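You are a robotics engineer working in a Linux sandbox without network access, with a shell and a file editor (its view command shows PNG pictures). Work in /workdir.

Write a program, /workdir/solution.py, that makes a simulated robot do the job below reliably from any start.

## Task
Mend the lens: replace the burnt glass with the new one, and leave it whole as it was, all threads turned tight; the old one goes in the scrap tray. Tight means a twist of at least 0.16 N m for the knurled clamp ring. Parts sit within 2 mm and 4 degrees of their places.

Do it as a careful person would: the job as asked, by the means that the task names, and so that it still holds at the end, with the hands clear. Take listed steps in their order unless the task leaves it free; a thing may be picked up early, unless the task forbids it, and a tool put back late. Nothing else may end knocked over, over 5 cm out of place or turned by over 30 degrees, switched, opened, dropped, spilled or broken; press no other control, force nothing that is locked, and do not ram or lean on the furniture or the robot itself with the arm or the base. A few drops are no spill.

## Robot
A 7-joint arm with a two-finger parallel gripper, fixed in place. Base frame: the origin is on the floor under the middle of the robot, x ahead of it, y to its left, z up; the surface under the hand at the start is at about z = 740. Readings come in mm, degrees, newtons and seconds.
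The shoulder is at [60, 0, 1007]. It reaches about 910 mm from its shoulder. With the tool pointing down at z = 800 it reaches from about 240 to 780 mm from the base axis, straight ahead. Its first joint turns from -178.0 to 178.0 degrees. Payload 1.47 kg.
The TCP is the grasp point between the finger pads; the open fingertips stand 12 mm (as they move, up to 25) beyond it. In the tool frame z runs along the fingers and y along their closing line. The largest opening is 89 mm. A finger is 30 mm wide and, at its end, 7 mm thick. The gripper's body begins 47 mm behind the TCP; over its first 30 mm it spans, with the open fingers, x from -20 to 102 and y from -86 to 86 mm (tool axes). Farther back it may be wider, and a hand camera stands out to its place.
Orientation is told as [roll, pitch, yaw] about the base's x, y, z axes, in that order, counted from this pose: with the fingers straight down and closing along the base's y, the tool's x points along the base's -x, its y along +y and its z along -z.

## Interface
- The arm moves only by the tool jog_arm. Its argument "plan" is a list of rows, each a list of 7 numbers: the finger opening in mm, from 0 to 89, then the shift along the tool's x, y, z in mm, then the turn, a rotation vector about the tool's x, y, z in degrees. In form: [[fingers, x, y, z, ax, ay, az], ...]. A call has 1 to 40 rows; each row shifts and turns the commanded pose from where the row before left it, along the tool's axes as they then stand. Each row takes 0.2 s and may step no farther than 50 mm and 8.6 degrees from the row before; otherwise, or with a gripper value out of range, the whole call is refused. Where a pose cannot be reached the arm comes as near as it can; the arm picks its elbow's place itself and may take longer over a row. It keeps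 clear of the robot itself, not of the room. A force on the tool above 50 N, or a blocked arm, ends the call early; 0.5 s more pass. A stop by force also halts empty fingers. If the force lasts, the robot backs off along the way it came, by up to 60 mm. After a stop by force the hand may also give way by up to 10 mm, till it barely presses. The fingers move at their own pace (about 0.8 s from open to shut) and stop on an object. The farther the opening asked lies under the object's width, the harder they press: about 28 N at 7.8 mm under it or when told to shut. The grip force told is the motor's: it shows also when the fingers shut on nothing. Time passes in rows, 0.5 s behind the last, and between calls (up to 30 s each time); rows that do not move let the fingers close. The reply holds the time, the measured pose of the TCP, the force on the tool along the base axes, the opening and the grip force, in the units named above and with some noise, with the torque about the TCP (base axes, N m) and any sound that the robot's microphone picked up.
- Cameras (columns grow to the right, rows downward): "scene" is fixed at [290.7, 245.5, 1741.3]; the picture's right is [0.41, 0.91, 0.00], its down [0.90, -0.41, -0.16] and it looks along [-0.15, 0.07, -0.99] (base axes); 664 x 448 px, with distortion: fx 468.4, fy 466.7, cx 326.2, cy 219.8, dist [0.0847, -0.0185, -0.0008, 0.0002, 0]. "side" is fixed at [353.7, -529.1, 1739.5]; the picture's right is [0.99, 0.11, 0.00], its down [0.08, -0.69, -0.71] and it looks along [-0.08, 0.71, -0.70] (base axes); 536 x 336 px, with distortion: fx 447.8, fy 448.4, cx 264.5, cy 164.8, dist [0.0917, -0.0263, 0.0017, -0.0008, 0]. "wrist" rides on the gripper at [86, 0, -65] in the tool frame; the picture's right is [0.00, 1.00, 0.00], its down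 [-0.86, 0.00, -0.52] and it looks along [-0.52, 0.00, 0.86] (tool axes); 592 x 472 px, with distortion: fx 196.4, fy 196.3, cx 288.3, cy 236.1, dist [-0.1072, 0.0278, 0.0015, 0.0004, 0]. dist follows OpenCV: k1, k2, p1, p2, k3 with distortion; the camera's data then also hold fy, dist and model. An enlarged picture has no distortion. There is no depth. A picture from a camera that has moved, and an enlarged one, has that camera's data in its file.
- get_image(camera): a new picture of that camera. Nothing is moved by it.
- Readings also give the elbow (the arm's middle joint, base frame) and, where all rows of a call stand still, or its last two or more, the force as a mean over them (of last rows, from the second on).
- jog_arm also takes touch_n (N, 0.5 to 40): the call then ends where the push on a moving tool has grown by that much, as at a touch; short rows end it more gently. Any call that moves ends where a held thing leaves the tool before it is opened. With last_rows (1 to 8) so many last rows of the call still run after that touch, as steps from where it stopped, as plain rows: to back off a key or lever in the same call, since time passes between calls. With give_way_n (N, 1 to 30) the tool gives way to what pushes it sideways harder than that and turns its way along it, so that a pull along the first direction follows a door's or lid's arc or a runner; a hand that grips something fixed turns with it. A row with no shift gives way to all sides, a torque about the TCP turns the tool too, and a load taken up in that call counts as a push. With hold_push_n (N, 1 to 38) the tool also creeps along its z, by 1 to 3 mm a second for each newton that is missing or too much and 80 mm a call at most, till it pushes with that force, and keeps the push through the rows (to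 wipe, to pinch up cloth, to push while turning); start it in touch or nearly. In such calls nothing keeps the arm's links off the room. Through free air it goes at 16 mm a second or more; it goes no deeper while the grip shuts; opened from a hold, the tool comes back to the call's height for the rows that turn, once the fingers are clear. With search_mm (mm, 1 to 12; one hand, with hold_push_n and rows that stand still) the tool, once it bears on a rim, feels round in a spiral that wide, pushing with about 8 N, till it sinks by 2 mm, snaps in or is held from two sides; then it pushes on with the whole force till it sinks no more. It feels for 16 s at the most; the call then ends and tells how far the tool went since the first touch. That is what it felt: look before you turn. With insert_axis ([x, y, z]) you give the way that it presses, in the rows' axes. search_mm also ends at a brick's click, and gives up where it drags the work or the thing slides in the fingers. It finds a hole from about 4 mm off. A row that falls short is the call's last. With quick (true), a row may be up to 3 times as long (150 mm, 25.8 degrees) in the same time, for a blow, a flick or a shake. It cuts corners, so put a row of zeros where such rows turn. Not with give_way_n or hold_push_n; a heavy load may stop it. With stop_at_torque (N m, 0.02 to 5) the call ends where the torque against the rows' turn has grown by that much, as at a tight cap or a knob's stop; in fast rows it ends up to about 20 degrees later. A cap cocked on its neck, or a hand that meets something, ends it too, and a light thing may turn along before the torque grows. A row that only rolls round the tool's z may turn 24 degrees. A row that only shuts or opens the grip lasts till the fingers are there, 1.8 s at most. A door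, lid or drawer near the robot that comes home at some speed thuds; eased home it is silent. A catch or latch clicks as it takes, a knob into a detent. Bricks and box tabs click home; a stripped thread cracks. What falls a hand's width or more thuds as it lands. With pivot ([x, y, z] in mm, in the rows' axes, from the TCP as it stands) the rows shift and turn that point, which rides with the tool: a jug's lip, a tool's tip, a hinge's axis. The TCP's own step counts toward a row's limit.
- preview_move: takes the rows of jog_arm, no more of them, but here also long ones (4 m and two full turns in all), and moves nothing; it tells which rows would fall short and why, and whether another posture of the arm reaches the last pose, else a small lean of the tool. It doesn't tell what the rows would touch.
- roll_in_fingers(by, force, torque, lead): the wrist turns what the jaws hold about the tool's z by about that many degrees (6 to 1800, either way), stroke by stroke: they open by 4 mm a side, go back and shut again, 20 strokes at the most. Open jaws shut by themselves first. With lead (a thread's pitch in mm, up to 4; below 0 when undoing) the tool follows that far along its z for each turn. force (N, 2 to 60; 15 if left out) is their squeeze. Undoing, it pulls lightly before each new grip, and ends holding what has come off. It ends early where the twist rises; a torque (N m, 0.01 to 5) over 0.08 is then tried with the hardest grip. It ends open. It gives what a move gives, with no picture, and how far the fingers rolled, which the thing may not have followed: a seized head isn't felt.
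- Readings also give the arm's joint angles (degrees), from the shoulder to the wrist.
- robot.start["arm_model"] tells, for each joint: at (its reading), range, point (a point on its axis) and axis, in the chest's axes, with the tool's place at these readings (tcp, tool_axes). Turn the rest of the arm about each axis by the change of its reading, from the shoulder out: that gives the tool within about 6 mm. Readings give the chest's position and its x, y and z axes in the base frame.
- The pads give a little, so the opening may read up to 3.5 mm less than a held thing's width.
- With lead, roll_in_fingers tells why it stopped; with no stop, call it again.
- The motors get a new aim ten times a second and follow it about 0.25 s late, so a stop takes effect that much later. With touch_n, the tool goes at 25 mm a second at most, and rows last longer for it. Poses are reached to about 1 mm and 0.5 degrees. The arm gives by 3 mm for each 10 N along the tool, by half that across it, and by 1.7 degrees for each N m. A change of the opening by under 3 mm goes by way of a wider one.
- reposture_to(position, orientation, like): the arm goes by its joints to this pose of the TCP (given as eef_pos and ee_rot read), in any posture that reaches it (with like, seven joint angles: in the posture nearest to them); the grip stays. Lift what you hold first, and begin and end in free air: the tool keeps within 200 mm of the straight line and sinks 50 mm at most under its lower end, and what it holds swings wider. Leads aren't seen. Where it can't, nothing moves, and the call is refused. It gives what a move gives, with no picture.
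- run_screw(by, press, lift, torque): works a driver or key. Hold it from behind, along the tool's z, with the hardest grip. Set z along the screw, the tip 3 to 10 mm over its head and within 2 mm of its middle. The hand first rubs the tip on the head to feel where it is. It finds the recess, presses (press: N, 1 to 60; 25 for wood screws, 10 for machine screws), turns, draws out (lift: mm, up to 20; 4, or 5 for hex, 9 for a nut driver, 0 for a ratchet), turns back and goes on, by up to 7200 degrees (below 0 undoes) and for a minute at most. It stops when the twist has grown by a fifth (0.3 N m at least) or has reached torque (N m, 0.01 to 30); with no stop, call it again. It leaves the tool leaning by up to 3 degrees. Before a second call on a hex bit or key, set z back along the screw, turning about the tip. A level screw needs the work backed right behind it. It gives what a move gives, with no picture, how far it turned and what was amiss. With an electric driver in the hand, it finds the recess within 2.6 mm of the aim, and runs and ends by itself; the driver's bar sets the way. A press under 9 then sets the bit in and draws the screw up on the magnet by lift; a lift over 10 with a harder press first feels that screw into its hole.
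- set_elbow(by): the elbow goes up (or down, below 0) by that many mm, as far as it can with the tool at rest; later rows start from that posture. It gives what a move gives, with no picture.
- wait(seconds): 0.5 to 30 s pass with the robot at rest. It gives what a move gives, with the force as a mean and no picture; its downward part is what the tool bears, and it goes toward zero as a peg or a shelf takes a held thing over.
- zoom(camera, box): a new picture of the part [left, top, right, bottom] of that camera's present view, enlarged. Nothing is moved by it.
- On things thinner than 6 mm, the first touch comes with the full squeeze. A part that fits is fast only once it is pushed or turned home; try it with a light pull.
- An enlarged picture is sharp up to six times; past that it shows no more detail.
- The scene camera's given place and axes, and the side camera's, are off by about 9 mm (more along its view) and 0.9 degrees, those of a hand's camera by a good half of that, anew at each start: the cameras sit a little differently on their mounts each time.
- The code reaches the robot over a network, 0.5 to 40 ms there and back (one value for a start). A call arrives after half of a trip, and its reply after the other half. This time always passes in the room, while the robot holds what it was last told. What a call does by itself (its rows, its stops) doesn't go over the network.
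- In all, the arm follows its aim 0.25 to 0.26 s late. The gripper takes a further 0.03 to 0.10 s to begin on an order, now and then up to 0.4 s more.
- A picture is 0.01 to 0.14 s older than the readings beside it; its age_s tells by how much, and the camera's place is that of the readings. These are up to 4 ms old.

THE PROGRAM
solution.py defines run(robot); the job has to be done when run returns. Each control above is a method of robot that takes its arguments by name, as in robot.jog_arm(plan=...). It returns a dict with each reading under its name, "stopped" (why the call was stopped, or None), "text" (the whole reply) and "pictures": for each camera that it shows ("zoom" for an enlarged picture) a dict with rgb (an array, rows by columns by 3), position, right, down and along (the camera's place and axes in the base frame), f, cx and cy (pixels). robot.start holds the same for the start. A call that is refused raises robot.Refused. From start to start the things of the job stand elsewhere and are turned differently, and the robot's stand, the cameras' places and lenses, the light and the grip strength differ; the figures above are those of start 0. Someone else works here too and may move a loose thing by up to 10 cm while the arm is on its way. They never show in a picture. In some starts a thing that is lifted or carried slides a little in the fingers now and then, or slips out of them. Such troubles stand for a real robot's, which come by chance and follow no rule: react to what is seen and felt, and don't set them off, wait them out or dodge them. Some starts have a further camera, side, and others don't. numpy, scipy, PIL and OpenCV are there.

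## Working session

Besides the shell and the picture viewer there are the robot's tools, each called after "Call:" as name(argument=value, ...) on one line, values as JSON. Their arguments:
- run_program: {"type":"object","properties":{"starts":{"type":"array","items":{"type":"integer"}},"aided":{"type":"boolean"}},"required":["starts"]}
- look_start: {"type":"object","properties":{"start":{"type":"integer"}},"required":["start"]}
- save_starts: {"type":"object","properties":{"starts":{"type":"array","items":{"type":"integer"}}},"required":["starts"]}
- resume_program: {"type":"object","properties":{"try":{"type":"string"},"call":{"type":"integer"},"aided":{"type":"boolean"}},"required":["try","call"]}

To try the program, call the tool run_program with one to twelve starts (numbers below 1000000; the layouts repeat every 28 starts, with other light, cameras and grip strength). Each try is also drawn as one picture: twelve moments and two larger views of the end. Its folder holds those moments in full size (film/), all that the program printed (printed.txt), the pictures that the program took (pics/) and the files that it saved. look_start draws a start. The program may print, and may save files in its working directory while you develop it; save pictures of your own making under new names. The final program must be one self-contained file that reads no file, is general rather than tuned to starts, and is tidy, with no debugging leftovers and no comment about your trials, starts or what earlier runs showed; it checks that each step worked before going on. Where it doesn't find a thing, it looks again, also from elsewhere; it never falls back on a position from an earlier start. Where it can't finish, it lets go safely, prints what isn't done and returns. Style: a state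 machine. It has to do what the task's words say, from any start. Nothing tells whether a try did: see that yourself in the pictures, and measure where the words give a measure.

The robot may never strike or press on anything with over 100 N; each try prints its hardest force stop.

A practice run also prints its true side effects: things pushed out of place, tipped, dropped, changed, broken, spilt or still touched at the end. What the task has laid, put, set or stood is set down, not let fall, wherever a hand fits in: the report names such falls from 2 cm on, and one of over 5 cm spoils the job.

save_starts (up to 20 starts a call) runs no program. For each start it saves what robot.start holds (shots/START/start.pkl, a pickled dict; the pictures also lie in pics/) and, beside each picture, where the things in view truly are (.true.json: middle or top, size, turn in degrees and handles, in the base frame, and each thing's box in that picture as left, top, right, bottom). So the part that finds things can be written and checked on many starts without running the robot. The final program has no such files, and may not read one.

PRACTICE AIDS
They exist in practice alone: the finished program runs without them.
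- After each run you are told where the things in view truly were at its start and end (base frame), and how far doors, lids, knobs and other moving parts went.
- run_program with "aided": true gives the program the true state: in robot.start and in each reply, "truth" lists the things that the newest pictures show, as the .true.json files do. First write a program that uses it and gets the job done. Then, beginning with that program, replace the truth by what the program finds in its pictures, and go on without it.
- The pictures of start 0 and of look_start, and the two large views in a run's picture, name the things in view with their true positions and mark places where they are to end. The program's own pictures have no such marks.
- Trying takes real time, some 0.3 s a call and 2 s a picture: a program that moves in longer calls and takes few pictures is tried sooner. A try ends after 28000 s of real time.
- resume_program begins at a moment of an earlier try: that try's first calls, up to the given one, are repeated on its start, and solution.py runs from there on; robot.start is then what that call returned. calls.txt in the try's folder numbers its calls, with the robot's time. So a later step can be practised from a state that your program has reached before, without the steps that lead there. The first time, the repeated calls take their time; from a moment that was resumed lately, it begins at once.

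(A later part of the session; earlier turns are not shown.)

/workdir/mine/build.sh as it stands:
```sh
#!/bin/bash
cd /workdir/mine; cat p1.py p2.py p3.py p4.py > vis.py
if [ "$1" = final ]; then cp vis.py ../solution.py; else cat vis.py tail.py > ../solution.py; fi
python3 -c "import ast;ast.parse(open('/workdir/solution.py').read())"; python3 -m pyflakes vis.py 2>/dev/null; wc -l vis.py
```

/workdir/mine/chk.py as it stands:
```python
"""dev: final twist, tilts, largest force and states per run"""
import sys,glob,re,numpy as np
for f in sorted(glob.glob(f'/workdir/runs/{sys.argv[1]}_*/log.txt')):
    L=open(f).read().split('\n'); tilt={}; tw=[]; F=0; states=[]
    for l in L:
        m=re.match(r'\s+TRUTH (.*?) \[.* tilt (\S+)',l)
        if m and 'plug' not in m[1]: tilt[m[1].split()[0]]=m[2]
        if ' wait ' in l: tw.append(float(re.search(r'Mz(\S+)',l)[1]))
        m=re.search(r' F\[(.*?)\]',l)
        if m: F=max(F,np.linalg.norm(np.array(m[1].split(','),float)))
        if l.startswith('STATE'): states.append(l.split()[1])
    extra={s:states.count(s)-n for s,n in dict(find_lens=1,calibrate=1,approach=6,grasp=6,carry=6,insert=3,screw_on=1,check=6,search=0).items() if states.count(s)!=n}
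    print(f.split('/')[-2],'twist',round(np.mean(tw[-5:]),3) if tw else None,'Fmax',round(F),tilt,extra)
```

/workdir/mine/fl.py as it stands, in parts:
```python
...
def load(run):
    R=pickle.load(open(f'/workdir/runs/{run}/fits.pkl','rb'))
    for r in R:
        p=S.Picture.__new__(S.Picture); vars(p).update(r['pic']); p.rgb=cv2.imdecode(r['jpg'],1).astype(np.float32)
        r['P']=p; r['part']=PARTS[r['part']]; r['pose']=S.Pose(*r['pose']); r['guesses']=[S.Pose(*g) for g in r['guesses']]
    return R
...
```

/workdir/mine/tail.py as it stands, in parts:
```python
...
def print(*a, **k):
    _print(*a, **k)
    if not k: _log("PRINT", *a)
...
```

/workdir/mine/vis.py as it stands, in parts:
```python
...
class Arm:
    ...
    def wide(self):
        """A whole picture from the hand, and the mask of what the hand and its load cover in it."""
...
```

Call:
run_program(starts=[177,178,179,180,181,196,197,198,199,200,201,202], aided=true)

```text
start 177: the program ran to its end; ended at 475 s after 243 calls; force stops 0; side effects: none; picture: runs/032_start177/film.png
truly, at the start (base frame, mm): new glass middle [153.0, 550.0, 752.0], turned -37.0 degrees; green thrust ring middle [293.0, 477.0, 824.0], turned -45.0 degrees; knurled clamp ring middle [293.0, 477.0, 819.0], turned -45.0 degrees; burnt glass middle [293.0, 477.0, 814.0], turned -45.0 degrees; lens scrap top [523.0, 289.0, 744.0], turned -29.0 degrees; lens leaflet middle [397.0, 636.0, 873.0], turned -42.0 degrees; scrap tray middle [523.0, 289.0, 752.0], turned -29.0 degrees; rubber pad middle [183.0, 603.0, 744.0], turned -71.0 degrees
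truly, at the end (base frame, mm): new glass middle [294.0, 477.0, 814.0], turned -38.0 degrees; green thrust ring middle [294.0, 477.0, 824.0], turned -45.0 degrees; knurled clamp ring middle [293.0, 477.0, 819.0], turned -94.0 degrees; burnt glass middle [521.0, 289.0, 751.0], turned -149.0 degrees; lens scrap top [523.0, 289.0, 744.0], turned -29.0 degrees; scrap tray middle [523.0, 289.0, 752.0], turned -29.0 degrees; lens leaflet middle [397.0, 636.0, 873.0], turned -42.0 degrees
The clamp ring is set aside.
The thrust ring is set aside.
The burnt glass is laid in the scrap tray.
The new glass is fitted to the lens.
The thrust ring is fitted to the lens.
The clamp ring is fitted to the lens.
The lens is mended.

start 178: the program ran to its end; ended at 478 s after 247 calls; force stops 0; side effects: none; picture: runs/032_start178/film.png
truly, at the start (base frame, mm): new glass middle [200.0, 471.0, 747.0], turned 78.0 degrees; green thrust ring middle [293.0, 548.0, 824.0], turned -45.0 degrees; knurled clamp ring middle [293.0, 548.0, 819.0], turned -45.0 degrees; burnt glass middle [293.0, 548.0, 814.0], turned -45.0 degrees; lens scrap top [425.0, 329.0, 744.0], turned -58.0 degrees
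truly, at the end (base frame, mm): new glass middle [293.0, 548.0, 814.0], turned 77.0 degrees; green thrust ring middle [293.0, 547.0, 824.0], turned -46.0 degrees; knurled clamp ring middle [293.0, 548.0, 819.0], turned -89.0 degrees; burnt glass middle [424.0, 330.0, 751.0], turned -179.0 degrees; lens scrap top [425.0, 329.0, 744.0], turned -58.0 degrees; scrap tray middle [425.0, 329.0, 752.0], turned -58.0 degrees; lens leaflet middle [416.0, 681.0, 873.0], turned -49.0 degrees
The clamp ring is set aside.
The thrust ring is set aside.
The burnt glass is laid in the scrap tray.
The new glass is fitted to the lens.
The thrust ring is fitted to the lens.
The clamp ring is fitted to the lens.
The lens is mended.

start 179: the program ran to its end; ended at 516 s after 276 calls; force stops 0; side effects: none; picture: runs/032_start179/film.png
truly, at the start (base frame, mm): new glass middle [152.0, 444.0, 747.0], turned 64.0 degrees; green thrust ring middle [258.0, 513.0, 824.0], turned -45.0 degrees; knurled clamp ring middle [258.0, 513.0, 819.0], turned -45.0 degrees; burnt glass middle [258.0, 513.0, 814.0], turned -45.0 degrees; lens scrap top [404.0, 368.0, 744.0], turned -38.0 degrees; scrap tray middle [404.0, 368.0, 752.0], turned -38.0 degrees; lens leaflet middle [372.0, 660.0, 873.0], turned -43.0 degrees
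truly, at the end (base frame, mm): new glass middle [258.0, 513.0, 814.0], turned 69.0 degrees; green thrust ring middle [258.0, 513.0, 824.0], turned -45.0 degrees; knurled clamp ring middle [258.0, 513.0, 819.0], turned -76.0 degrees; burnt glass middle [403.0, 369.0, 751.0], turned -160.0 degrees; lens scrap top [404.0, 368.0, 744.0], turned -38.0 degrees; scrap tray middle [404.0, 368.0, 752.0], turned -38.0 degrees; lens leaflet middle [372.0, 660.0, 873.0], turned -43.0 degrees; rubber pad middle [124.0, 619.0, 744.0], turned -45.0 degrees
The clamp ring is set aside.
The thrust ring is set aside.
The burnt glass is laid in the scrap tray.
The new glass slipped out of the fingers.
The new glass is fitted to the lens.
The thrust ring is fitted to the lens.
The clamp ring is set aside.
The thrust ring is fitted to the lens.
The clamp ring is fitted to the lens.
The lens is mended.

start 180: the program ran to its end; ended at 511 s after 275 calls; force stops 0; side effects: none; picture: runs/032_start180/film.png
truly, at the start (base frame, mm): new glass middle [55.0, 641.0, 747.0], turned 72.0 degrees; green thrust ring middle [293.0, 477.0, 824.0], turned -45.0 degrees; knurled clamp ring middle [293.0, 477.0, 819.0], turned -45.0 degrees; burnt glass middle [293.0, 477.0, 814.0], turned -45.0 degrees; lens scrap top [418.0, 340.0, 744.0], turned -35.0 degrees; scrap tray middle [418.0, 340.0, 752.0], turned -35.0 degrees
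truly, at the end (base frame, mm): new glass middle [293.0, 477.0, 814.0], turned 70.0 degrees; green thrust ring middle [293.0, 477.0, 824.0], turned -45.0 degrees; knurled clamp ring middle [293.0, 477.0, 819.0], turned -103.0 degrees; burnt glass middle [418.0, 340.0, 751.0], turned -164.0 degrees; lens scrap top [418.0, 340.0, 744.0], turned -35.0 degrees; scrap tray middle [418.0, 340.0, 752.0], turned -35.0 degrees; lens leaflet middle [455.0, 589.0, 873.0], turned -45.0 degrees; rubber pad middle [159.0, 583.0, 744.0], turned -45.0 degrees
The clamp ring is set aside.
The thrust ring is set aside.
The burnt glass is laid in the scrap tray.
The new glass is fitted to the lens.
The thrust ring is fitted to the lens.
The clamp ring is fitted to the lens.
The lens is mended.

start 181: the program ran to its end; ended at 469 s after 242 calls; force stops 0; side effects: none; picture: runs/032_start181/film.png
truly, at the start (base frame, mm): new glass middle [125.0, 487.0, 753.0], turned -115.0 degrees; green thrust ring middle [258.0, 442.0, 824.0], turned -45.0 degrees; knurled clamp ring middle [258.0, 442.0, 819.0], turned -45.0 degrees; burnt glass middle [258.0, 442.0, 814.0], turned -45.0 degrees; lens scrap top [372.0, 274.0, 744.0], turned -47.0 degrees; scrap tray middle [372.0, 274.0, 752.0], turned -47.0 degrees; lens leaflet middle [347.0, 591.0, 873.0], turned -40.0 degrees; rubber pad middle [163.0, 524.0, 744.0], turned -37.0 degrees
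truly, at the end (base frame, mm): new glass middle [258.0, 442.0, 814.0], turned -115.0 degrees; green thrust ring middle [258.0, 442.0, 824.0], turned -45.0 degrees; knurled clamp ring middle [258.0, 442.0, 819.0], turned 134.0 degrees; burnt glass middle [373.0, 275.0, 751.0], turned -48.0 degrees; lens scrap top [372.0, 274.0, 744.0], turned -47.0 degrees; scrap tray middle [372.0, 274.0, 752.0], turned -47.0 degrees; lens leaflet middle [347.0, 591.0, 873.0], turned -40.0 degrees; rubber pad middle [163.0, 524.0, 744.0], turned -37.0 degrees
The clamp ring is set aside.
The thrust ring is set aside.
The burnt glass is laid in the scrap tray.
The new glass is fitted to the lens.
The thrust ring is fitted to the lens.
The clamp ring is fitted to the lens.
The lens is mended.

start 196: the program ran to its end; ended at 488 s after 258 calls; force stops 0; side effects: none; picture: runs/032_start196/film.png
truly, at the start (base frame, mm): new glass middle [302.0, 377.0, 753.0], turned -122.0 degrees; green thrust ring middle [258.0, 442.0, 824.0], turned -45.0 degrees; knurled clamp ring middle [258.0, 442.0, 819.0], turned -45.0 degrees; burnt glass middle [258.0, 442.0, 814.0], turned -45.0 degrees; lens scrap top [379.0, 178.0, 744.0], turned -26.0 degrees; rubber pad middle [124.0, 548.0, 744.0], turned -45.0 degrees; lens leaflet middle [334.0, 603.0, 873.0], turned -43.0 degrees
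truly, at the end (base frame, mm): new glass middle [258.0, 442.0, 814.0], turned -121.0 degrees; green thrust ring middle [258.0, 442.0, 824.0], turned -45.0 degrees; knurled clamp ring middle [258.0, 442.0, 819.0], turned -101.0 degrees; burnt glass middle [378.0, 178.0, 751.0], turned -149.0 degrees; lens scrap top [379.0, 178.0, 744.0], turned -26.0 degrees; scrap tray middle [379.0, 178.0, 752.0], turned -26.0 degrees
The clamp ring is set aside.
The thrust ring is set aside.
The burnt glass is laid in the scrap tray.
The new glass is fitted to the lens.
The thrust ring is fitted to the lens.
The clamp ring is fitted to the lens.
The lens is mended.

start 197: the program ran to its end; ended at 529 s after 290 calls; force stops 0; side effects: none; picture: runs/032_start197/film.png
truly, at the start (base frame, mm): new glass middle [98.0, 655.0, 752.0], turned 87.0 degrees; green thrust ring middle [223.0, 477.0, 824.0], turned -45.0 degrees; knurled clamp ring middle [223.0, 477.0, 819.0], turned -45.0 degrees; burnt glass middle [223.0, 477.0, 814.0], turned -45.0 degrees; lens scrap top [273.0, 272.0, 744.0], turned -48.0 degrees; scrap tray middle [273.0, 272.0, 752.0], turned -48.0 degrees; lens leaflet middle [353.0, 607.0, 873.0], turned -45.0 degrees
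truly, at the end (base frame, mm): new glass middle [223.0, 477.0, 814.0], turned 66.0 degrees; green thrust ring middle [223.0, 478.0, 824.0], turned -45.0 degrees; knurled clamp ring middle [223.0, 477.0, 819.0], turned 150.0 degrees; burnt glass middle [273.0, 273.0, 751.0], turned -45.0 degrees; lens scrap top [273.0, 272.0, 744.0], turned -48.0 degrees; scrap tray middle [273.0, 272.0, 752.0], turned -48.0 degrees; lens leaflet middle [353.0, 607.0, 873.0], turned -45.0 degrees; rubber pad middle [88.0, 583.0, 744.0], turned -45.0 degrees
The clamp ring is set aside.
The thrust ring is set aside.
The burnt glass is laid in the scrap tray.
The new glass slipped out of the fingers.
The new glass slipped out of the fingers.
The new glass is set aside.
The new glass is fitted to the lens.
The thrust ring is fitted to the lens.
The clamp ring is fitted to the lens.
The lens is mended.

start 198: the program ran to its end; ended at 456 s after 229 calls; force stops 0; side effects: none; picture: runs/032_start198/film.png
truly, at the start (base frame, mm): new glass middle [259.0, 463.0, 747.0], turned 38.0 degrees; green thrust ring middle [293.0, 548.0, 824.0], turned -45.0 degrees; knurled clamp ring middle [293.0, 548.0, 819.0], turned -45.0 degrees; burnt glass middle [293.0, 548.0, 814.0], turned -45.0 degrees; lens scrap top [375.0, 388.0, 744.0], turned -20.0 degrees; scrap tray middle [375.0, 388.0, 752.0], turned -20.0 degrees
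truly, at the end (base frame, mm): new glass middle [294.0, 548.0, 814.0], turned 38.0 degrees; green thrust ring middle [293.0, 549.0, 824.0], turned -44.0 degrees; knurled clamp ring middle [293.0, 548.0, 819.0], turned 154.0 degrees; burnt glass middle [374.0, 389.0, 751.0], turned -149.0 degrees; lens scrap top [375.0, 388.0, 744.0], turned -20.0 degrees; scrap tray middle [375.0, 388.0, 752.0], turned -20.0 degrees; lens leaflet middle [445.0, 651.0, 873.0], turned -46.0 degrees; rubber pad middle [159.0, 654.0, 744.0], turned -45.0 degrees
The clamp ring is set aside.
The thrust ring is set aside.
The burnt glass is laid in the scrap tray.
The new glass is fitted to the lens.
The thrust ring is fitted to the lens.
The clamp ring is fitted to the lens.
The lens is mended.

start 199: the program ran to its end; ended at 472 s after 239 calls; force stops 0; side effects: none; picture: runs/032_start199/film.png
truly, at the start (base frame, mm): new glass middle [249.0, 527.0, 747.0], turned -143.0 degrees; green thrust ring middle [329.0, 583.0, 824.0], turned -45.0 degrees; knurled clamp ring middle [329.0, 583.0, 819.0], turned -45.0 degrees; burnt glass middle [329.0, 583.0, 814.0], turned -45.0 degrees; lens scrap top [447.0, 411.0, 744.0], turned -74.0 degrees; rubber pad middle [194.0, 689.0, 744.0], turned -45.0 degrees
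truly, at the end (base frame, mm): new glass middle [329.0, 584.0, 814.0], turned -143.0 degrees; green thrust ring middle [329.0, 584.0, 824.0], turned -44.0 degrees; knurled clamp ring middle [329.0, 583.0, 819.0], turned 153.0 degrees; burnt glass middle [445.0, 409.0, 751.0], turned -45.0 degrees; lens scrap top [447.0, 411.0, 744.0], turned -74.0 degrees; scrap tray middle [447.0, 411.0, 752.0], turned -74.0 degrees; lens leaflet middle [411.0, 762.0, 873.0], turned -43.0 degrees; rubber pad middle [194.0, 689.0, 744.0], turned -45.0 degrees
The clamp ring is set aside.
The thrust ring is set aside.
The burnt glass is laid in the scrap tray.
The new glass is fitted to the lens.
The thrust ring is fitted to the lens.
The clamp ring is fitted to the lens.
The lens is mended.

start 200: the program ran to its end; ended at 494 s after 252 calls; force stops 0; side effects: none; picture: runs/032_start200/film.png
truly, at the start (base frame, mm): new glass middle [75.0, 453.0, 747.0], turned -168.0 degrees; green thrust ring middle [258.0, 442.0, 824.0], turned -45.0 degrees; knurled clamp ring middle [258.0, 442.0, 819.0], turned -45.0 degrees; burnt glass middle [258.0, 442.0, 814.0], turned -45.0 degrees; lens scrap top [394.0, 177.0, 744.0], turned -20.0 degrees; lens leaflet middle [387.0, 552.0, 873.0], turned -45.0 degrees; scrap tray middle [394.0, 177.0, 752.0], turned -20.0 degrees; rubber pad middle [124.0, 548.0, 744.0], turned -45.0 degrees
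truly, at the end (base frame, mm): new glass middle [258.0, 442.0, 814.0], turned -169.0 degrees; green thrust ring middle [258.0, 442.0, 824.0], turned -45.0 degrees; knurled clamp ring middle [258.0, 442.0, 819.0], turned -105.0 degrees; burnt glass middle [392.0, 176.0, 751.0], turned -149.0 degrees; lens scrap top [394.0, 177.0, 744.0], turned -20.0 degrees; scrap tray middle [394.0, 177.0, 752.0], turned -20.0 degrees; lens leaflet middle [387.0, 552.0, 873.0], turned -45.0 degrees
The clamp ring is set aside.
The thrust ring is set aside.
The burnt glass is laid in the scrap tray.
The new glass is fitted to the lens.
The thrust ring is fitted to the lens.
The clamp ring is fitted to the lens.
The lens is mended.

start 201: the program ran to its end; ended at 516 s after 261 calls; force stops 0; side effects: none; picture: runs/032_start201/film.png
truly, at the start (base frame, mm): new glass middle [438.0, 401.0, 754.0], turned 142.0 degrees; green thrust ring middle [364.0, 407.0, 824.0], turned -45.0 degrees; knurled clamp ring middle [364.0, 407.0, 819.0], turned -45.0 degrees; burnt glass middle [364.0, 407.0, 814.0], turned -45.0 degrees; lens scrap top [506.0, 201.0, 744.0], turned -59.0 degrees; rubber pad middle [230.0, 513.0, 744.0], turned -45.0 degrees
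truly, at the end (base frame, mm): new glass middle [364.0, 407.0, 814.0], turned 128.0 degrees; green thrust ring middle [365.0, 407.0, 824.0], turned -45.0 degrees; knurled clamp ring middle [364.0, 407.0, 819.0], turned 149.0 degrees; burnt glass middle [504.0, 201.0, 751.0], turned -180.0 degrees; lens scrap top [506.0, 201.0, 744.0], turned -59.0 degrees; scrap tray middle [506.0, 201.0, 752.0], turned -59.0 degrees; lens leaflet middle [508.0, 533.0, 873.0], turned -45.0 degrees; rubber pad middle [230.0, 513.0, 744.0], turned -45.0 degrees
The clamp ring is set aside.
The thrust ring is set aside.
The burnt glass is laid in the scrap tray.
The new glass is set aside.
The new glass is fitted to the lens.
The thrust ring is fitted to the lens.
The clamp ring is fitted to the lens.
The lens is mended.

start 202: the program ran to its end; ended at 489 s after 254 calls; force stops 0; side effects: none; picture: runs/032_start202/film.png
truly, at the start (base frame, mm): new glass middle [509.0, 410.0, 747.0], turned 71.0 degrees; green thrust ring middle [435.0, 548.0, 824.0], turned -45.0 degrees; knurled clamp ring middle [435.0, 548.0, 819.0], turned -45.0 degrees; burnt glass middle [435.0, 548.0, 814.0], turned -45.0 degrees; lens scrap top [671.0, 399.0, 744.0], turned -60.0 degrees
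truly, at the end (base frame, mm): new glass middle [434.0, 548.0, 814.0], turned 71.0 degrees; green thrust ring middle [434.0, 548.0, 824.0], turned -50.0 degrees; knurled clamp ring middle [435.0, 548.0, 819.0], turned -88.0 degrees; burnt glass middle [660.0, 393.0, 751.0], turned 180.0 degrees; lens scrap top [671.0, 399.0, 744.0], turned -60.0 degrees; scrap tray middle [671.0, 399.0, 752.0], turned -60.0 degrees; lens leaflet middle [531.0, 703.0, 873.0], turned -42.0 degrees
The clamp ring is set aside.
The thrust ring is set aside.
The burnt glass is laid in the scrap tray.
The new glass is fitted to the lens.
The thrust ring is fitted to the lens.
The clamp ring is fitted to the lens.
The lens is mended.
```

```bash
cd /workdir/mine; python3 chk.py 032; cd ..; awk '/STATE approach new glass LENS/{f=1} f' runs/032_start197/log.txt | grep -E "STATE|TRUTH|HOLD|PRINT|FIT.*sup 0.[6-9]" | grep -v plug | cut -c1-170 | head -50
```

```text
032_start177 twist 0.24 Fmax 5 {'knurled': '0', 'green': '0', 'burnt': '0', 'new': '0'} {}
032_start178 twist 0.272 Fmax 5 {'knurled': '0', 'green': '0', 'burnt': '0', 'new': '0'} {}
032_start179 twist 0.264 Fmax 6 {'knurled': '0', 'green': '0', 'burnt': '0', 'new': '0'} {'approach': 4, 'grasp': 1, 'carry': 1, 'search': 2}
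032_start180 twist 0.262 Fmax 7 {'knurled': '0', 'green': '0', 'burnt': '0', 'new': '0'} {}
032_start181 twist 0.242 Fmax 8 {'knurled': '0', 'green': '0', 'burnt': '0', 'new': '0'} {}
032_start196 twist 0.252 Fmax 13 {'knurled': '0', 'green': '1', 'burnt': '0', 'new': '0'} {}
032_start197 twist 0.27 Fmax 5 {'knurled': '0', 'green': '0', 'burnt': '0', 'new': '1'} {'approach': 4, 'grasp': 2, 'carry': 2, 'search': 3}
032_start198 twist 0.25 Fmax 5 {'knurled': '0', 'green': '0', 'burnt': '0', 'new': '0'} {}
032_start199 twist 0.252 Fmax 5 {'knurled': '0', 'green': '0', 'burnt': '0', 'new': '0'} {}
032_start200 twist 0.278 Fmax 14 {'knurled': '0', 'green': '0', 'burnt': '0', 'new': '2'} {}
032_start201 twist 0.254 Fmax 8 {'knurled': '0', 'green': '1', 'burnt': '0', 'new': '0'} {'approach': 1, 'grasp': 1, 'carry': 2, 'check': 1}
032_start202 twist 0.27 Fmax 5 {'knurled': '0', 'green': '1', 'burnt': '0', 'new': '0'} {}
STATE approach new glass LENS cpu 25
      TRUTH new glass [98.0, 655.0, 752.0] -> [94.0, 733.0, 747.0] tilt 0 yaw 79.0
STATE search new glass LENS cpu 27
    FIT new glass top [ 92.58 733.29 755.16] tilt 0.3 sup 0.93 like True dguess [1.8 3.8 0.1] cpu 0.3 err [-1.4  0.3  0.7] ttilt 0
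STATE approach new glass LENS cpu 30
    FIT new glass top [ 94.22 732.53 755.29] tilt 0.2 sup 0.98 like True dguess [ 1.6 -0.8  0.2] cpu 0.1 err [ 0.2 -0.5  0.8] ttilt 0
STATE grasp new glass LENS cpu 31
      TRUTH new glass [94.0, 732.0, 748.0] -> [89.0, 745.0, 747.0] tilt 0 yaw 79.0
PRINT The new glass slipped out of the fingers.
STATE search new glass LENS cpu 31
      TRUTH new glass [89.0, 745.0, 747.0] -> [94.0, 734.0, 747.0] tilt 0 yaw 79.0
    FIT new glass top [ 93.36 734.27 754.36] tilt 0.1 sup 0.95 like True dguess [ 0.6  0.8 -0.7] cpu 0.2 err [-0.6  0.3 -0.1] ttilt 0
STATE approach new glass LENS cpu 33
    FIT new glass top [ 93.16 734.29 754.86] tilt 0.2 sup 0.98 like True dguess [ 0.1  0.2 -0.2] cpu 0.1 err [-0.8  0.3  0.4] ttilt 0
STATE grasp new glass LENS cpu 33
      TRUTH new glass [94.0, 734.0, 748.0] -> [94.0, 734.0, 757.0] tilt 0 yaw 79.0
STATE carry new glass LENS cpu 33
    HOLD [ 0.51  0.42 14.02] [-0.174 -0.007 -0.985] target None
STATE carry new glass ASIDE cpu 33
      TRUTH new glass [94.0, 734.0, 757.0] -> [92.0, 733.0, 784.0] tilt 1 yaw 78.0
      TRUTH new glass [92.0, 733.0, 784.0] -> [38.0, 493.0, 747.0] tilt 0 yaw 66.0
PRINT The new glass slipped out of the fingers.
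STATE search new glass ASIDE cpu 36
    FIT new glass top [ 37.17 492.51 753.98] tilt 0.2 sup 0.92 like True dguess [ 2.4  1.1 -1.1] cpu 0.3 err [-0.8 -0.5 -0.5] ttilt 0
STATE approach new glass ASIDE cpu 39
    FIT new glass top [ 37.43 492.37 754.69] tilt 0.2 sup 0.93 like True dguess [ 0.7  0.1 -0.4] cpu 0.1 err [-0.5 -0.6  0.2] ttilt 0
PRINT The new glass is set aside.
STATE approach new glass LENS cpu 39
    FIT new glass top [ 37.41 492.66 755.17] tilt 0.1 sup 0.94 like True dguess [0.2 0.4 0.1] cpu 0.1 err [-0.6 -0.3  0.7] ttilt 0
STATE grasp new glass LENS cpu 39
      TRUTH new glass [38.0, 493.0, 748.0] -> [38.0, 493.0, 757.0] tilt 0 yaw 66.0
STATE carry new glass LENS cpu 39
      TRUTH new glass [38.0, 493.0, 757.0] -> [223.0, 480.0, 836.0] tilt 0 yaw 66.0
    FIT new glass top [222.77 479.46 843.91] tilt 0.2 sup 0.87 like True dguess [ 0.1 -0.   0.6] cpu 0.3 err [-0.2 -0.5  0.4] ttilt 0
      TRUTH new glass [223.0, 480.0, 836.0] -> [223.0, 476.0, 834.0] tilt 0 yaw 66.0
    HOLD [ 0.18 -0.03 15.19] [ 0.003  0.002 -1.   ] target [222.8 477.5 821.1]
STATE insert new glass LENS cpu 39
      TRUTH new glass [223.0, 476.0, 834.0] -> [222.0, 478.0, 820.0] tilt 1 yaw 66.0
      TRUTH new glass [222.0, 478.0, 820.0] -> [223.0, 478.0, 822.0] tilt 0 yaw 66.0
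      TRUTH new glass [223.0, 477.0, 821.0] -> [223.0, 477.0, 814.0] tilt 1 yaw 66.0
STATE check new glass LENS cpu 39
    FIT new glass top [221.76 477.6  820.94] tilt 0.2 sup 0.90 like True dguess [-0.6  0.1 -0.9] cpu 0.1 err [-0.3 -0.4 -0.6] ttilt 0
PRINT The new glass is fitted to the lens.
STATE approach thrust ring LENS cpu 40
    FIT thrust ring top [322.11 396.07 755.09] tilt 0.2 sup 0.98 like True dguess [ 0.5  0.3 -0. ] cpu 0.1 err [0.1 0.1 0.6] ttilt 0
STATE grasp thrust ring LENS cpu 40
      TRUTH green thrust ring [322.0, 396.0, 748.0] -> [323.0, 396.0, 756.0] tilt 0 yaw -45.0
STATE carry thrust ring LENS cpu 40
      TRUTH green thrust ring [323.0, 396.0, 756.0] -> [223.0, 476.0, 843.0] tilt 0 yaw -45.0
    FIT thrust ring top [223.35 476.43 851.71] tilt 0.4 sup 0.94 like True dguess [-0.1 -0.3  0.3] cpu 0.2 err [0.3 0.4 1.2] ttilt 0
```

```bash
cd /workdir; awk '/STATE grasp new glass LENS/{c++} c>=1 && c<=2' runs/032_start197/log.txt | grep -v -E "plug|FIT" | cut -c1-250 | head -36; python3 - <<'E'
import pickle,glob,collections
C=collections.Counter()
for f in sorted(glob.glob('/workdir/runs/03[012]_*/wide.pkl')):
    T=pickle.load(open(f,'rb'))[-1]['truth']
    C[tuple(T[n].get('tilt') for n in ('new glass','green thrust ring','knurled clamp ring','burnt glass'))]+=1
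print(C)
E
```

```text
STATE grasp new glass LENS cpu 31
  134 jog_ {'touch_n': 4.0, 'rows': 7, 'g': 60.0, 'd': [-0.8, -1.5, 25.8, -0.1, -0.1, 0.0]} t267.0 p[89.5, 731.1, 784.8] r[0.0, -9.9, 22.2] F[-0.2, 0.6, -0.2] Mz0.04 w60.2 g0.0 j7 -103.2 
  135 jog_ {'touch_n': 4.0, 'rows': 4, 'g': 60.0, 'd': [-0.5, -0.5, 14.4, 0.0, -0.1, 0.0]} t268.3 p[92.1, 731.9, 769.8] r[0.1, -10.2, 22.1] F[-0.7, -0.6, -0.6] Mz-0.01 w60.2 g0.0 j7 -102.8 
  136 jog_ {'rows': 1, 'g': 60.0, 'd': [-0.4, -0.2, -0.9, 0.1, 0.2, -0.1]} t269.0 p[92.1, 731.9, 770.7] r[-0.1, -9.8, 22.2] F[0.2, 0.4, -0.5] Mz0.02 w60.2 g0.0 j7 -103.5 
  137 jog_ {'rows': 4, 'g': 0.0, 'd': [0.0, 0.0, 0.0, 0.0, 0.0, 0.0]} t270.9 p[92.4, 731.7, 770.5] r[-0.1, -9.8, 22.2] F[-0.13, -0.22, 0.0] Mz0.0 w45.3 g27.0 j7 -103.5 
  138 jog_ {'touch_n': 7.0, 'rows': 9, 'g': 0.0, 'd': [-1.4, -0.0, -7.9, 0.0, 0.0, 0.0]} t274.1 p[92.6, 731.3, 781.6] r[-0.1, -9.7, 22.2] F[-0.5, -0.1, 1.0] Mz0.01 w0.0 g14.8 j7 -103.6 stopped in row 9: the held thing left the tool; the commanded pos
      TRUTH new glass [94.0, 732.0, 748.0] -> [89.0, 745.0, 747.0] tilt 0 yaw 79.0
PRINT The new glass slipped out of the fingers.
STATE search new glass LENS cpu 31
  139 jog_ {'rows': 2, 'g': 89.0, 'd': [0.0, 0.0, 0.0, 0.0, 0.0, 0.0]} t275.8 p[92.9, 731.8, 781.2] r[-0.1, -9.7, 22.2] F[-0.02, 0.0, 0.61] Mz-0.01 w88.8 g0.0 j7 -103.8 
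      TRUTH new glass [89.0, 745.0, 747.0] -> [94.0, 734.0, 747.0] tilt 0 yaw 79.0
  140 jog_ {'rows': 9, 'g': 89.0, 'd': [-21.7, -0.2, -127.1, 0.0, -0.0, 0.0]} t278.0 p[93.2, 730.0, 887.7] r[0.2, -9.8, 22.2] F[-0.2, 0.1, 0.1] Mz-0.01 w88.8 g0.0 j7 -109.0 out of reach, approached as far as the arm can: row 8 (row 8: the arm is stre
  141 get_image {'camera': 'wrist'}
  142 zoom {'camera': 'wrist', 'box': [224, 140, 346, 237]}
    BENCH ('plate', ([223.0, 477.0], 48.0)) ('card', ([350.0, 610.0], 45.0)) ('tray', ([273.0, 273.0], 133.5)) ('pad', ([87.0, 583.0], 45.0))
STATE approach new glass LENS cpu 33
  143 jog_ {'rows': 2, 'g': 60.0, 'd': [0.0, 0.0, 0.0, 0.0, 0.0, 0.0]} t281.7 p[93.1, 729.9, 887.7] r[0.2, -9.7, 22.2] F[-0.01, -0.05, -0.07] Mz0.03 w60.2 g0.0 j7 -109.0 
  144 jog_ {'rows': 9, 'g': 60.0, 'd': [20.8, 3.8, 76.7, 0.2, -0.3, -0.0]} t284.0 p[85.4, 731.1, 808.3] r[0.2, -10.1, 22.1] F[0.1, -0.4, 0.2] Mz0.04 w60.2 g0.0 j7 -106.0 
  145 zoom {'camera': 'wrist', 'box': [214, 189, 347, 295]}
STATE grasp new glass LENS cpu 33
  146 jog_ {'touch_n': 4.0, 'rows': 7, 'g': 60.0, 'd': [0.6, 0.0, 24.6, 0.2, 0.1, -0.0]} t286.4 p[89.0, 732.9, 784.7] r[0.1, -10.1, 22.1] F[-0.4, 0.5, -0.5] Mz-0.01 w60.2 g0.0 j7 -106.0 
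  147 jog_ {'touch_n': 4.0, 'rows': 4, 'g': 60.0, 'd': [0.5, -0.3, 14.1, 0.1, 0.1, -0.0]} t287.7 p[90.9, 733.1, 772.2] r[0.1, -10.1, 22.1] F[0.1, 0.7, 0.9] Mz0.02 w60.2 g0.1 j7 -105.9 
  148 jog_ {'rows': 1, 'g': 60.0, 'd': [0.1, 0.3, 1.5, 0.1, 0.1, -0.0]} t288.4 p[90.9, 733.1, 770.0] r[-0.3, -10.0, 22.2] F[-0.1, -0.4, 0.8] Mz-0.03 w60.2 g0.1 j7 -106.3 
  149 jog_ {'rows': 4, 'g': 0.0, 'd': [0.0, 0.0, 0.0, 0.0, 0.0, 0.0]} t290.1 p[91.3, 733.2, 769.0] r[-0.4, -10.0, 22.2] F[0.06, -0.02, -0.38] Mz0.0 w45.3 g27.7 j7 -106.3 
  150 jog_ {'touch_n': 7.0, 'rows': 9, 'g': 0.0, 'd': [-1.4, -0.1, -7.9, 0.0, 0.0, 0.0]} t292.4 p[91.4, 733.1, 778.0] r[-0.4, -10.0, 22.2] F[0.3, -0.7, -0.7] Mz0.0 w45.3 g27.7 j7 -106.5 
      TRUTH new glass [94.0, 734.0, 748.0] -> [94.0, 734.0, 757.0] tilt 0 yaw 79.0
STATE carry new glass LENS cpu 33
    BENCH ('plate', ([223.0, 477.0], 48.0)) ('card', ([350.0, 610.0], 45.0)) ('tray', ([273.0, 273.0], 133.5)) ('pad', ([87.0, 583.0], 45.0))
    HOLD [ 0.51  0.42 14.02] [-0.174 -0.007 -0.985] target None
STATE carry new glass ASIDE cpu 33
  151 jog_ {'rows': 5, 'g': 0.0, 'd': [-5.7, -0.2, -32.5, 0.0, 0.0, 0.0]} t294.0 p[91.7, 732.4, 810.7] r[-0.4, -10.0, 22.2] F[0.03, -0.09, -0.18] Mz0.01 w45.3 g28.0 j7 -107.0 
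      TRUTH new glass [94.0, 734.0, 757.0] -> [92.0, 733.0, 784.0] tilt 1 yaw 78.0
  152 get_image {'camera': 'wrist'}
  153 jog_ {'rows': 21, 'g': 0.0, 'd': [141.3, -218.0, -23.7, -0.0, 0.0, 0.0]} t300.6 p[39.2, 480.7, 812.6] r[-0.3, -9.8, 22.2] F[-0.95, -0.27, -0.38] Mz0.0 w0.1 g22.4 j7 -90.7 stopped in row 21: the held thing left the tool; the commanded pose is no
      TRUTH new glass [92.0, 733.0, 784.0] -> [38.0, 493.0, 747.0] tilt 0 yaw 66.0
PRINT The new glass slipped out of the fingers.
Counter({(0, 0, 0, 0): 27})
```

```bash
cd /workdir/mine; ./build.sh final; cp ../solution.py final_v1.py; grep -n -i -E "truth|inject|open\(|pickle|debug|start ?[0-9]|trial" ../solution.py; grep -n "print(" ../solution.py; md5sum ../solution.py
```

```text
1548 vis.py
999:                    print(f"The {self.part.name} slipped out of the fingers.")
1139:        print(f"The {self.part.name} is {self.goal.value}.")
1526:        print("The lens is mended.")
1542:        print(f"Stopped: {reason}.")
1544:            print(f"Not done: the {part.name} is still to be {goal.value}.")
9782e055fa4a2f7630730ee5362d5faa  ../solution.py
```

Call:
run_program(starts=[14,15,16,17,18,19,20,21,22,23,24,25], aided=false)

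```text
start 14: the program ran to its end; ended at 496 s after 260 calls; force stops 0; side effects: none; picture: runs/033_start14/film.png
truly, at the start (base frame, mm): new glass middle [229.0, 442.0, 747.0], turned 120.0 degrees; green thrust ring middle [329.0, 513.0, 824.0], turned -45.0 degrees; knurled clamp ring middle [329.0, 513.0, 819.0], turned -45.0 degrees; burnt glass middle [329.0, 513.0, 814.0], turned -45.0 degrees; lens scrap top [390.0, 327.0, 744.0], turned -41.0 degrees; rubber pad middle [194.0, 619.0, 744.0], turned -45.0 degrees; red plug middle [-295.0, 664.0, 747.0], turned 135.0 degrees; red lead middle [-240.0, 764.0, 743.0]
truly, at the end (base frame, mm): new glass middle [329.0, 513.0, 814.0], turned 120.0 degrees; green thrust ring middle [329.0, 513.0, 824.0], turned -44.0 degrees; knurled clamp ring middle [329.0, 513.0, 819.0], turned -76.0 degrees; burnt glass middle [389.0, 327.0, 751.0], turned -165.0 degrees; lens scrap top [390.0, 327.0, 744.0], turned -41.0 degrees; scrap tray middle [390.0, 327.0, 752.0], turned -41.0 degrees; lens leaflet middle [417.0, 671.0, 873.0], turned -49.0 degrees; rubber pad middle [194.0, 619.0, 744.0], turned -45.0 degrees
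The clamp ring is set aside.
The thrust ring is set aside.
The burnt glass is laid in the scrap tray.
The new glass is fitted to the lens.
The thrust ring is set aside.
The new glass is fitted to the lens.
The thrust ring is fitted to the lens.
The clamp ring is fitted to the lens.
The lens is mended.

start 15: the program ran to its end; ended at 540 s after 280 calls; force stops 0; side effects: none; picture: runs/033_start15/film.png
truly, at the start (base frame, mm): new glass middle [178.0, 611.0, 752.0], turned -43.0 degrees; green thrust ring middle [258.0, 513.0, 824.0], turned -45.0 degrees; knurled clamp ring middle [258.0, 513.0, 819.0], turned -45.0 degrees; burnt glass middle [258.0, 513.0, 814.0], turned -45.0 degrees; lens scrap top [325.0, 295.0, 744.0], turned -39.0 degrees; rubber pad middle [124.0, 619.0, 744.0], turned -45.0 degrees
truly, at the end (base frame, mm): new glass middle [258.0, 513.0, 814.0], turned -42.0 degrees; green thrust ring middle [258.0, 513.0, 824.0], turned -38.0 degrees; knurled clamp ring middle [258.0, 513.0, 819.0], turned 163.0 degrees; burnt glass middle [323.0, 294.0, 751.0], turned -159.0 degrees; lens scrap top [325.0, 295.0, 744.0], turned -39.0 degrees; scrap tray middle [325.0, 295.0, 752.0], turned -39.0 degrees; lens leaflet middle [388.0, 640.0, 873.0], turned -47.0 degrees; rubber pad middle [124.0, 619.0, 744.0], turned -45.0 degrees
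The clamp ring is set aside.
The thrust ring is set aside.
The burnt glass is laid in the scrap tray.
The new glass is fitted to the lens.
The thrust ring is set aside.
The new glass is fitted to the lens.
The thrust ring is fitted to the lens.
The clamp ring slipped out of the fingers.
The clamp ring is set aside.
The thrust ring is fitted to the lens.
The clamp ring is fitted to the lens.
The lens is mended.

start 16: the program ran to its end; ended at 502 s after 269 calls; force stops 0; side effects: none; picture: runs/033_start16/film.png
truly, at the start (base frame, mm): new glass middle [191.0, 433.0, 754.0], turned -115.0 degrees; green thrust ring middle [329.0, 442.0, 824.0], turned -45.0 degrees; knurled clamp ring middle [329.0, 442.0, 819.0], turned -45.0 degrees; burnt glass middle [329.0, 442.0, 814.0], turned -45.0 degrees; lens scrap top [468.0, 275.0, 744.0], turned -66.0 degrees; rubber pad middle [186.0, 480.0, 744.0], turned -7.0 degrees; lens leaflet middle [403.0, 619.0, 873.0], turned -48.0 degrees
truly, at the end (base frame, mm): new glass middle [329.0, 442.0, 814.0], turned -112.0 degrees; green thrust ring middle [329.0, 442.0, 824.0], turned -44.0 degrees; knurled clamp ring middle [329.0, 442.0, 819.0], turned -103.0 degrees; burnt glass middle [467.0, 277.0, 751.0], turned 180.0 degrees; lens scrap top [468.0, 275.0, 744.0], turned -66.0 degrees; scrap tray middle [468.0, 275.0, 752.0], turned -66.0 degrees; rubber pad middle [185.0, 480.0, 744.0], turned -7.0 degrees; lens leaflet middle [403.0, 619.0, 873.0], turned -48.0 degrees
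The clamp ring is set aside.
The thrust ring is set aside.
The burnt glass is laid in the scrap tray.
The new glass is fitted to the lens.
The thrust ring is fitted to the lens.
The clamp ring is fitted to the lens.
The lens is mended.

start 17: the program ran to its end; ended at 475 s after 251 calls; force stops 0; side effects: none; picture: runs/033_start17/film.png
truly, at the start (base frame, mm): new glass middle [203.0, 556.0, 755.0], turned 120.0 degrees; green thrust ring middle [435.0, 477.0, 824.0], turned -45.0 degrees; knurled clamp ring middle [435.0, 477.0, 819.0], turned -45.0 degrees; burnt glass middle [435.0, 477.0, 814.0], turned -45.0 degrees; lens scrap top [628.0, 263.0, 744.0], turned -44.0 degrees; scrap tray middle [628.0, 263.0, 752.0], turned -44.0 degrees
truly, at the end (base frame, mm): new glass middle [435.0, 477.0, 814.0], turned 119.0 degrees; green thrust ring middle [435.0, 478.0, 824.0], turned -45.0 degrees; knurled clamp ring middle [435.0, 477.0, 819.0], turned -137.0 degrees; burnt glass middle [626.0, 265.0, 751.0], turned -165.0 degrees; lens scrap top [628.0, 263.0, 744.0], turned -44.0 degrees; scrap tray middle [628.0, 263.0, 752.0], turned -44.0 degrees; lens leaflet middle [553.0, 596.0, 873.0], turned -48.0 degrees
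The clamp ring is set aside.
The thrust ring is set aside.
The burnt glass is laid in the scrap tray.
The new glass is fitted to the lens.
The thrust ring is fitted to the lens.
The clamp ring is fitted to the lens.
The lens is mended.

start 18: the program ran to its end; ended at 506 s after 237 calls; force stops 0; side effects: none; picture: runs/033_start18/film.png
truly, at the start (base frame, mm): new glass middle [109.0, 537.0, 754.0], turned 160.0 degrees; green thrust ring middle [258.0, 442.0, 824.0], turned -45.0 degrees; knurled clamp ring middle [258.0, 442.0, 819.0], turned -45.0 degrees; burnt glass middle [258.0, 442.0, 814.0], turned -45.0 degrees; lens scrap top [418.0, 284.0, 744.0], turned -40.0 degrees; rubber pad middle [153.0, 531.0, 744.0], turned -37.0 degrees; lens leaflet middle [375.0, 578.0, 873.0], turned -44.0 degrees; scrap tray middle [418.0, 284.0, 752.0], turned -40.0 degrees
truly, at the end (base frame, mm): new glass middle [258.0, 442.0, 814.0], turned 167.0 degrees; green thrust ring middle [258.0, 442.0, 824.0], turned -45.0 degrees; knurled clamp ring middle [258.0, 442.0, 819.0], turned -13.0 degrees; burnt glass middle [417.0, 285.0, 751.0], turned -163.0 degrees; lens scrap top [418.0, 284.0, 744.0], turned -40.0 degrees; scrap tray middle [418.0, 284.0, 752.0], turned -40.0 degrees; lens leaflet middle [375.0, 578.0, 873.0], turned -44.0 degrees; rubber pad middle [153.0, 531.0, 744.0], turned -37.0 degrees
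The clamp ring is set aside.
The thrust ring is set aside.
The burnt glass is laid in the scrap tray.
The new glass is fitted to the lens.
The thrust ring is fitted to the lens.
The clamp ring is fitted to the lens.
The lens is mended.

start 19: the program ran to its end; ended at 472 s after 241 calls; force stops 0; side effects: none; picture: runs/033_start19/film.png
truly, at the start (base frame, mm): new glass middle [373.0, 412.0, 747.0], turned -126.0 degrees; green thrust ring middle [329.0, 513.0, 824.0], turned -45.0 degrees; knurled clamp ring middle [329.0, 513.0, 819.0], turned -45.0 degrees; burnt glass middle [329.0, 513.0, 814.0], turned -45.0 degrees; lens scrap top [508.0, 281.0, 744.0], turned -34.0 degrees; rubber pad middle [194.0, 619.0, 744.0], turned -45.0 degrees
truly, at the end (base frame, mm): new glass middle [329.0, 513.0, 814.0], turned -126.0 degrees; green thrust ring middle [329.0, 512.0, 824.0], turned -45.0 degrees; knurled clamp ring middle [329.0, 513.0, 819.0], turned -117.0 degrees; burnt glass middle [506.0, 281.0, 751.0], turned -164.0 degrees; lens scrap top [508.0, 281.0, 744.0], turned -34.0 degrees; scrap tray middle [508.0, 281.0, 752.0], turned -34.0 degrees; lens leaflet middle [479.0, 616.0, 873.0], turned -45.0 degrees
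The clamp ring is set aside.
The thrust ring is set aside.
The burnt glass is laid in the scrap tray.
The new glass is fitted to the lens.
The thrust ring is fitted to the lens.
The clamp ring is fitted to the lens.
The lens is mended.

start 20: the program ran to its end; ended at 477 s after 257 calls; force stops 0; side effects: none; picture: runs/033_start20/film.png
truly, at the start (base frame, mm): new glass middle [255.0, 427.0, 747.0], turned 147.0 degrees; green thrust ring middle [400.0, 442.0, 824.0], turned -45.0 degrees; knurled clamp ring middle [400.0, 442.0, 819.0], turned -45.0 degrees; burnt glass middle [400.0, 442.0, 814.0], turned -45.0 degrees; lens scrap top [512.0, 295.0, 744.0], turned -55.0 degrees; scrap tray middle [512.0, 295.0, 752.0], turned -55.0 degrees; lens leaflet middle [499.0, 595.0, 873.0], turned -45.0 degrees; rubber pad middle [265.0, 548.0, 744.0], turned -45.0 degrees
truly, at the end (base frame, mm): new glass middle [399.0, 442.0, 814.0], turned 148.0 degrees; green thrust ring middle [400.0, 442.0, 824.0], turned -45.0 degrees; knurled clamp ring middle [400.0, 442.0, 819.0], turned -117.0 degrees; burnt glass middle [512.0, 296.0, 751.0], turned -170.0 degrees; lens scrap top [512.0, 295.0, 744.0], turned -55.0 degrees; scrap tray middle [512.0, 295.0, 752.0], turned -55.0 degrees; lens leaflet middle [499.0, 595.0, 873.0], turned -45.0 degrees; rubber pad middle [265.0, 548.0, 744.0], turned -45.0 degrees
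The clamp ring is set aside.
The thrust ring is set aside.
The burnt glass is laid in the scrap tray.
The new glass is fitted to the lens.
The thrust ring is fitted to the lens.
The clamp ring is fitted to the lens.
The lens is mended.

start 21: the program ran to its end; ended at 495 s after 257 calls; force stops 0; side effects: none; picture: runs/033_start21/film.png
truly, at the start (base frame, mm): new glass middle [263.0, 649.0, 747.0], turned -133.0 degrees; green thrust ring middle [435.0, 477.0, 824.0], turned -45.0 degrees; knurled clamp ring middle [435.0, 477.0, 819.0], turned -45.0 degrees; burnt glass middle [435.0, 477.0, 814.0], turned -45.0 degrees; lens scrap top [531.0, 284.0, 744.0], turned -7.0 degrees; red plug middle [-189.0, 629.0, 747.0], turned 135.0 degrees
truly, at the end (base frame, mm): new glass middle [435.0, 477.0, 814.0], turned -132.0 degrees; green thrust ring middle [435.0, 477.0, 824.0], turned -47.0 degrees; knurled clamp ring middle [435.0, 477.0, 819.0], turned -118.0 degrees; burnt glass middle [531.0, 282.0, 751.0], turned -105.0 degrees; lens scrap top [531.0, 284.0, 744.0], turned -7.0 degrees; scrap tray middle [531.0, 284.0, 752.0], turned -7.0 degrees; lens leaflet middle [493.0, 653.0, 873.0], turned -44.0 degrees; rubber pad middle [301.0, 583.0, 744.0], turned -45.0 degrees
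The clamp ring is set aside.
The thrust ring is set aside.
The burnt glass is laid in the scrap tray.
The new glass is fitted to the lens.
The thrust ring is fitted to the lens.
The clamp ring is fitted to the lens.
The lens is mended.

start 22: the program ran to its end; ended at 485 s after 256 calls; force stops 0; side effects: none; picture: runs/033_start22/film.png
truly, at the start (base frame, mm): new glass middle [217.0, 578.0, 747.0], turned -67.0 degrees; green thrust ring middle [400.0, 583.0, 824.0], turned -45.0 degrees; knurled clamp ring middle [400.0, 583.0, 819.0], turned -45.0 degrees; burnt glass middle [400.0, 583.0, 814.0], turned -45.0 degrees; lens scrap top [530.0, 418.0, 744.0], turned -26.0 degrees; scrap tray middle [530.0, 418.0, 752.0], turned -26.0 degrees
truly, at the end (base frame, mm): new glass middle [399.0, 583.0, 814.0], turned -64.0 degrees; green thrust ring middle [400.0, 582.0, 824.0], turned -45.0 degrees; knurled clamp ring middle [400.0, 583.0, 819.0], turned -107.0 degrees; burnt glass middle [531.0, 418.0, 751.0], turned -151.0 degrees; lens scrap top [530.0, 418.0, 744.0], turned -26.0 degrees; scrap tray middle [530.0, 418.0, 752.0], turned -26.0 degrees; lens leaflet middle [495.0, 727.0, 873.0], turned -44.0 degrees; rubber pad middle [265.0, 689.0, 744.0], turned -45.0 degrees
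The clamp ring is set aside.
The thrust ring is set aside.
The burnt glass is laid in the scrap tray.
The new glass is fitted to the lens.
The thrust ring is fitted to the lens.
The clamp ring is fitted to the lens.
The lens is mended.

start 23: the program ran to its end; ended at 470 s after 246 calls; force stops 0; side effects: none; picture: runs/033_start23/film.png
truly, at the start (base frame, mm): new glass middle [137.0, 558.0, 747.0], turned -104.0 degrees; green thrust ring middle [293.0, 548.0, 824.0], turned -45.0 degrees; knurled clamp ring middle [293.0, 548.0, 819.0], turned -45.0 degrees; burnt glass middle [293.0, 548.0, 814.0], turned -45.0 degrees; lens scrap top [431.0, 333.0, 744.0], turned -10.0 degrees; scrap tray middle [431.0, 333.0, 752.0], turned -10.0 degrees
truly, at the end (base frame, mm): new glass middle [294.0, 548.0, 814.0], turned -105.0 degrees; green thrust ring middle [294.0, 548.0, 824.0], turned -45.0 degrees; knurled clamp ring middle [293.0, 548.0, 819.0], turned -120.0 degrees; burnt glass middle [430.0, 333.0, 751.0], turned -134.0 degrees; lens scrap top [431.0, 333.0, 744.0], turned -10.0 degrees; scrap tray middle [431.0, 333.0, 752.0], turned -10.0 degrees; lens leaflet middle [402.0, 692.0, 873.0], turned -49.0 degrees
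The clamp ring is set aside.
The thrust ring is set aside.
The burnt glass is laid in the scrap tray.
The new glass is fitted to the lens.
The thrust ring is fitted to the lens.
The clamp ring is fitted to the lens.
The lens is mended.

start 24: the program ran to its end; ended at 492 s after 255 calls; force stops 0; side effects: none; picture: runs/033_start24/film.png
truly, at the start (base frame, mm): new glass middle [254.0, 510.0, 755.0], turned -72.0 degrees; green thrust ring middle [400.0, 442.0, 824.0], turned -45.0 degrees; knurled clamp ring middle [400.0, 442.0, 819.0], turned -45.0 degrees; burnt glass middle [400.0, 442.0, 814.0], turned -45.0 degrees; lens scrap top [538.0, 240.0, 744.0], turned -34.0 degrees; scrap tray middle [538.0, 240.0, 752.0], turned -34.0 degrees
truly, at the end (base frame, mm): new glass middle [400.0, 442.0, 814.0], turned -68.0 degrees; green thrust ring middle [399.0, 442.0, 824.0], turned -45.0 degrees; knurled clamp ring middle [400.0, 442.0, 819.0], turned -107.0 degrees; burnt glass middle [537.0, 240.0, 751.0], turned -150.0 degrees; lens scrap top [538.0, 240.0, 744.0], turned -34.0 degrees; scrap tray middle [538.0, 240.0, 752.0], turned -34.0 degrees; lens leaflet middle [537.0, 544.0, 873.0], turned -44.0 degrees; rubber pad middle [234.0, 478.0, 744.0], turned -28.0 degrees
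The clamp ring is set aside.
The thrust ring is set aside.
The burnt glass is laid in the scrap tray.
The new glass is fitted to the lens.
The thrust ring is fitted to the lens.
The clamp ring is fitted to the lens.
The lens is mended.

start 25: the program ran to its end; ended at 471 s after 243 calls; force stops 0; side effects: none; picture: runs/033_start25/film.png
truly, at the start (base frame, mm): new glass middle [319.0, 500.0, 747.0], turned -115.0 degrees; green thrust ring middle [435.0, 548.0, 824.0], turned -45.0 degrees; knurled clamp ring middle [435.0, 548.0, 819.0], turned -45.0 degrees; burnt glass middle [435.0, 548.0, 814.0], turned -45.0 degrees; lens scrap top [540.0, 356.0, 744.0], turned -37.0 degrees
truly, at the end (base frame, mm): new glass middle [435.0, 549.0, 814.0], turned -115.0 degrees; green thrust ring middle [435.0, 549.0, 824.0], turned -46.0 degrees; knurled clamp ring middle [435.0, 548.0, 819.0], turned 137.0 degrees; burnt glass middle [540.0, 357.0, 751.0], turned -150.0 degrees; lens scrap top [540.0, 356.0, 744.0], turned -37.0 degrees; scrap tray middle [540.0, 356.0, 752.0], turned -37.0 degrees; lens leaflet middle [553.0, 686.0, 873.0], turned -47.0 degrees; rubber pad middle [301.0, 654.0, 744.0], turned -45.0 degrees
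The clamp ring is set aside.
The thrust ring is set aside.
The burnt glass is laid in the scrap tray.
The new glass is fitted to the lens.
The thrust ring is fitted to the lens.
The clamp ring is fitted to the lens.
The lens is mended.
```

```bash
cd /workdir; ls runs/033_start15; ls runs/033_start15/pics | tail -8; ls runs/033_start15/film; tail -22 runs/033_start15/calls.txt | cut -c1-260
```

```text
calls.txt
film
film.png
pics
printed.txt
solution.py
248_zoom.json
248_zoom.png
315_zoom.json
315_zoom.png
318_wrist.json
318_wrist.png
319_zoom.json
319_zoom.png
00_0s.png
01_25s.png
02_48s.png
03_76s.png
04_113s.png
05_146s.png
06_188s.png
07_222s.png
08_283s.png
09_355s.png
10_438s.png
11_540s.png
259 514.3 s wait
260 515.3 s wait
261 516.3 s wait
262 517.4 s jog_arm
263 518.4 s wait
264 519.4 s wait
265 520.4 s wait
266 521.4 s wait
267 522.4 s wait
268 523.6 s jog_arm
269 524.6 s wait
270 525.6 s wait
271 526.6 s wait
272 527.6 s wait
273 528.6 s wait
274 529.9 s jog_arm
275 532.0 s jog_arm
276 532.0 s zoom
277 533.5 s jog_arm
278 538.4 s jog_arm
279 538.4 s get_image
280 540.1 s zoom
```

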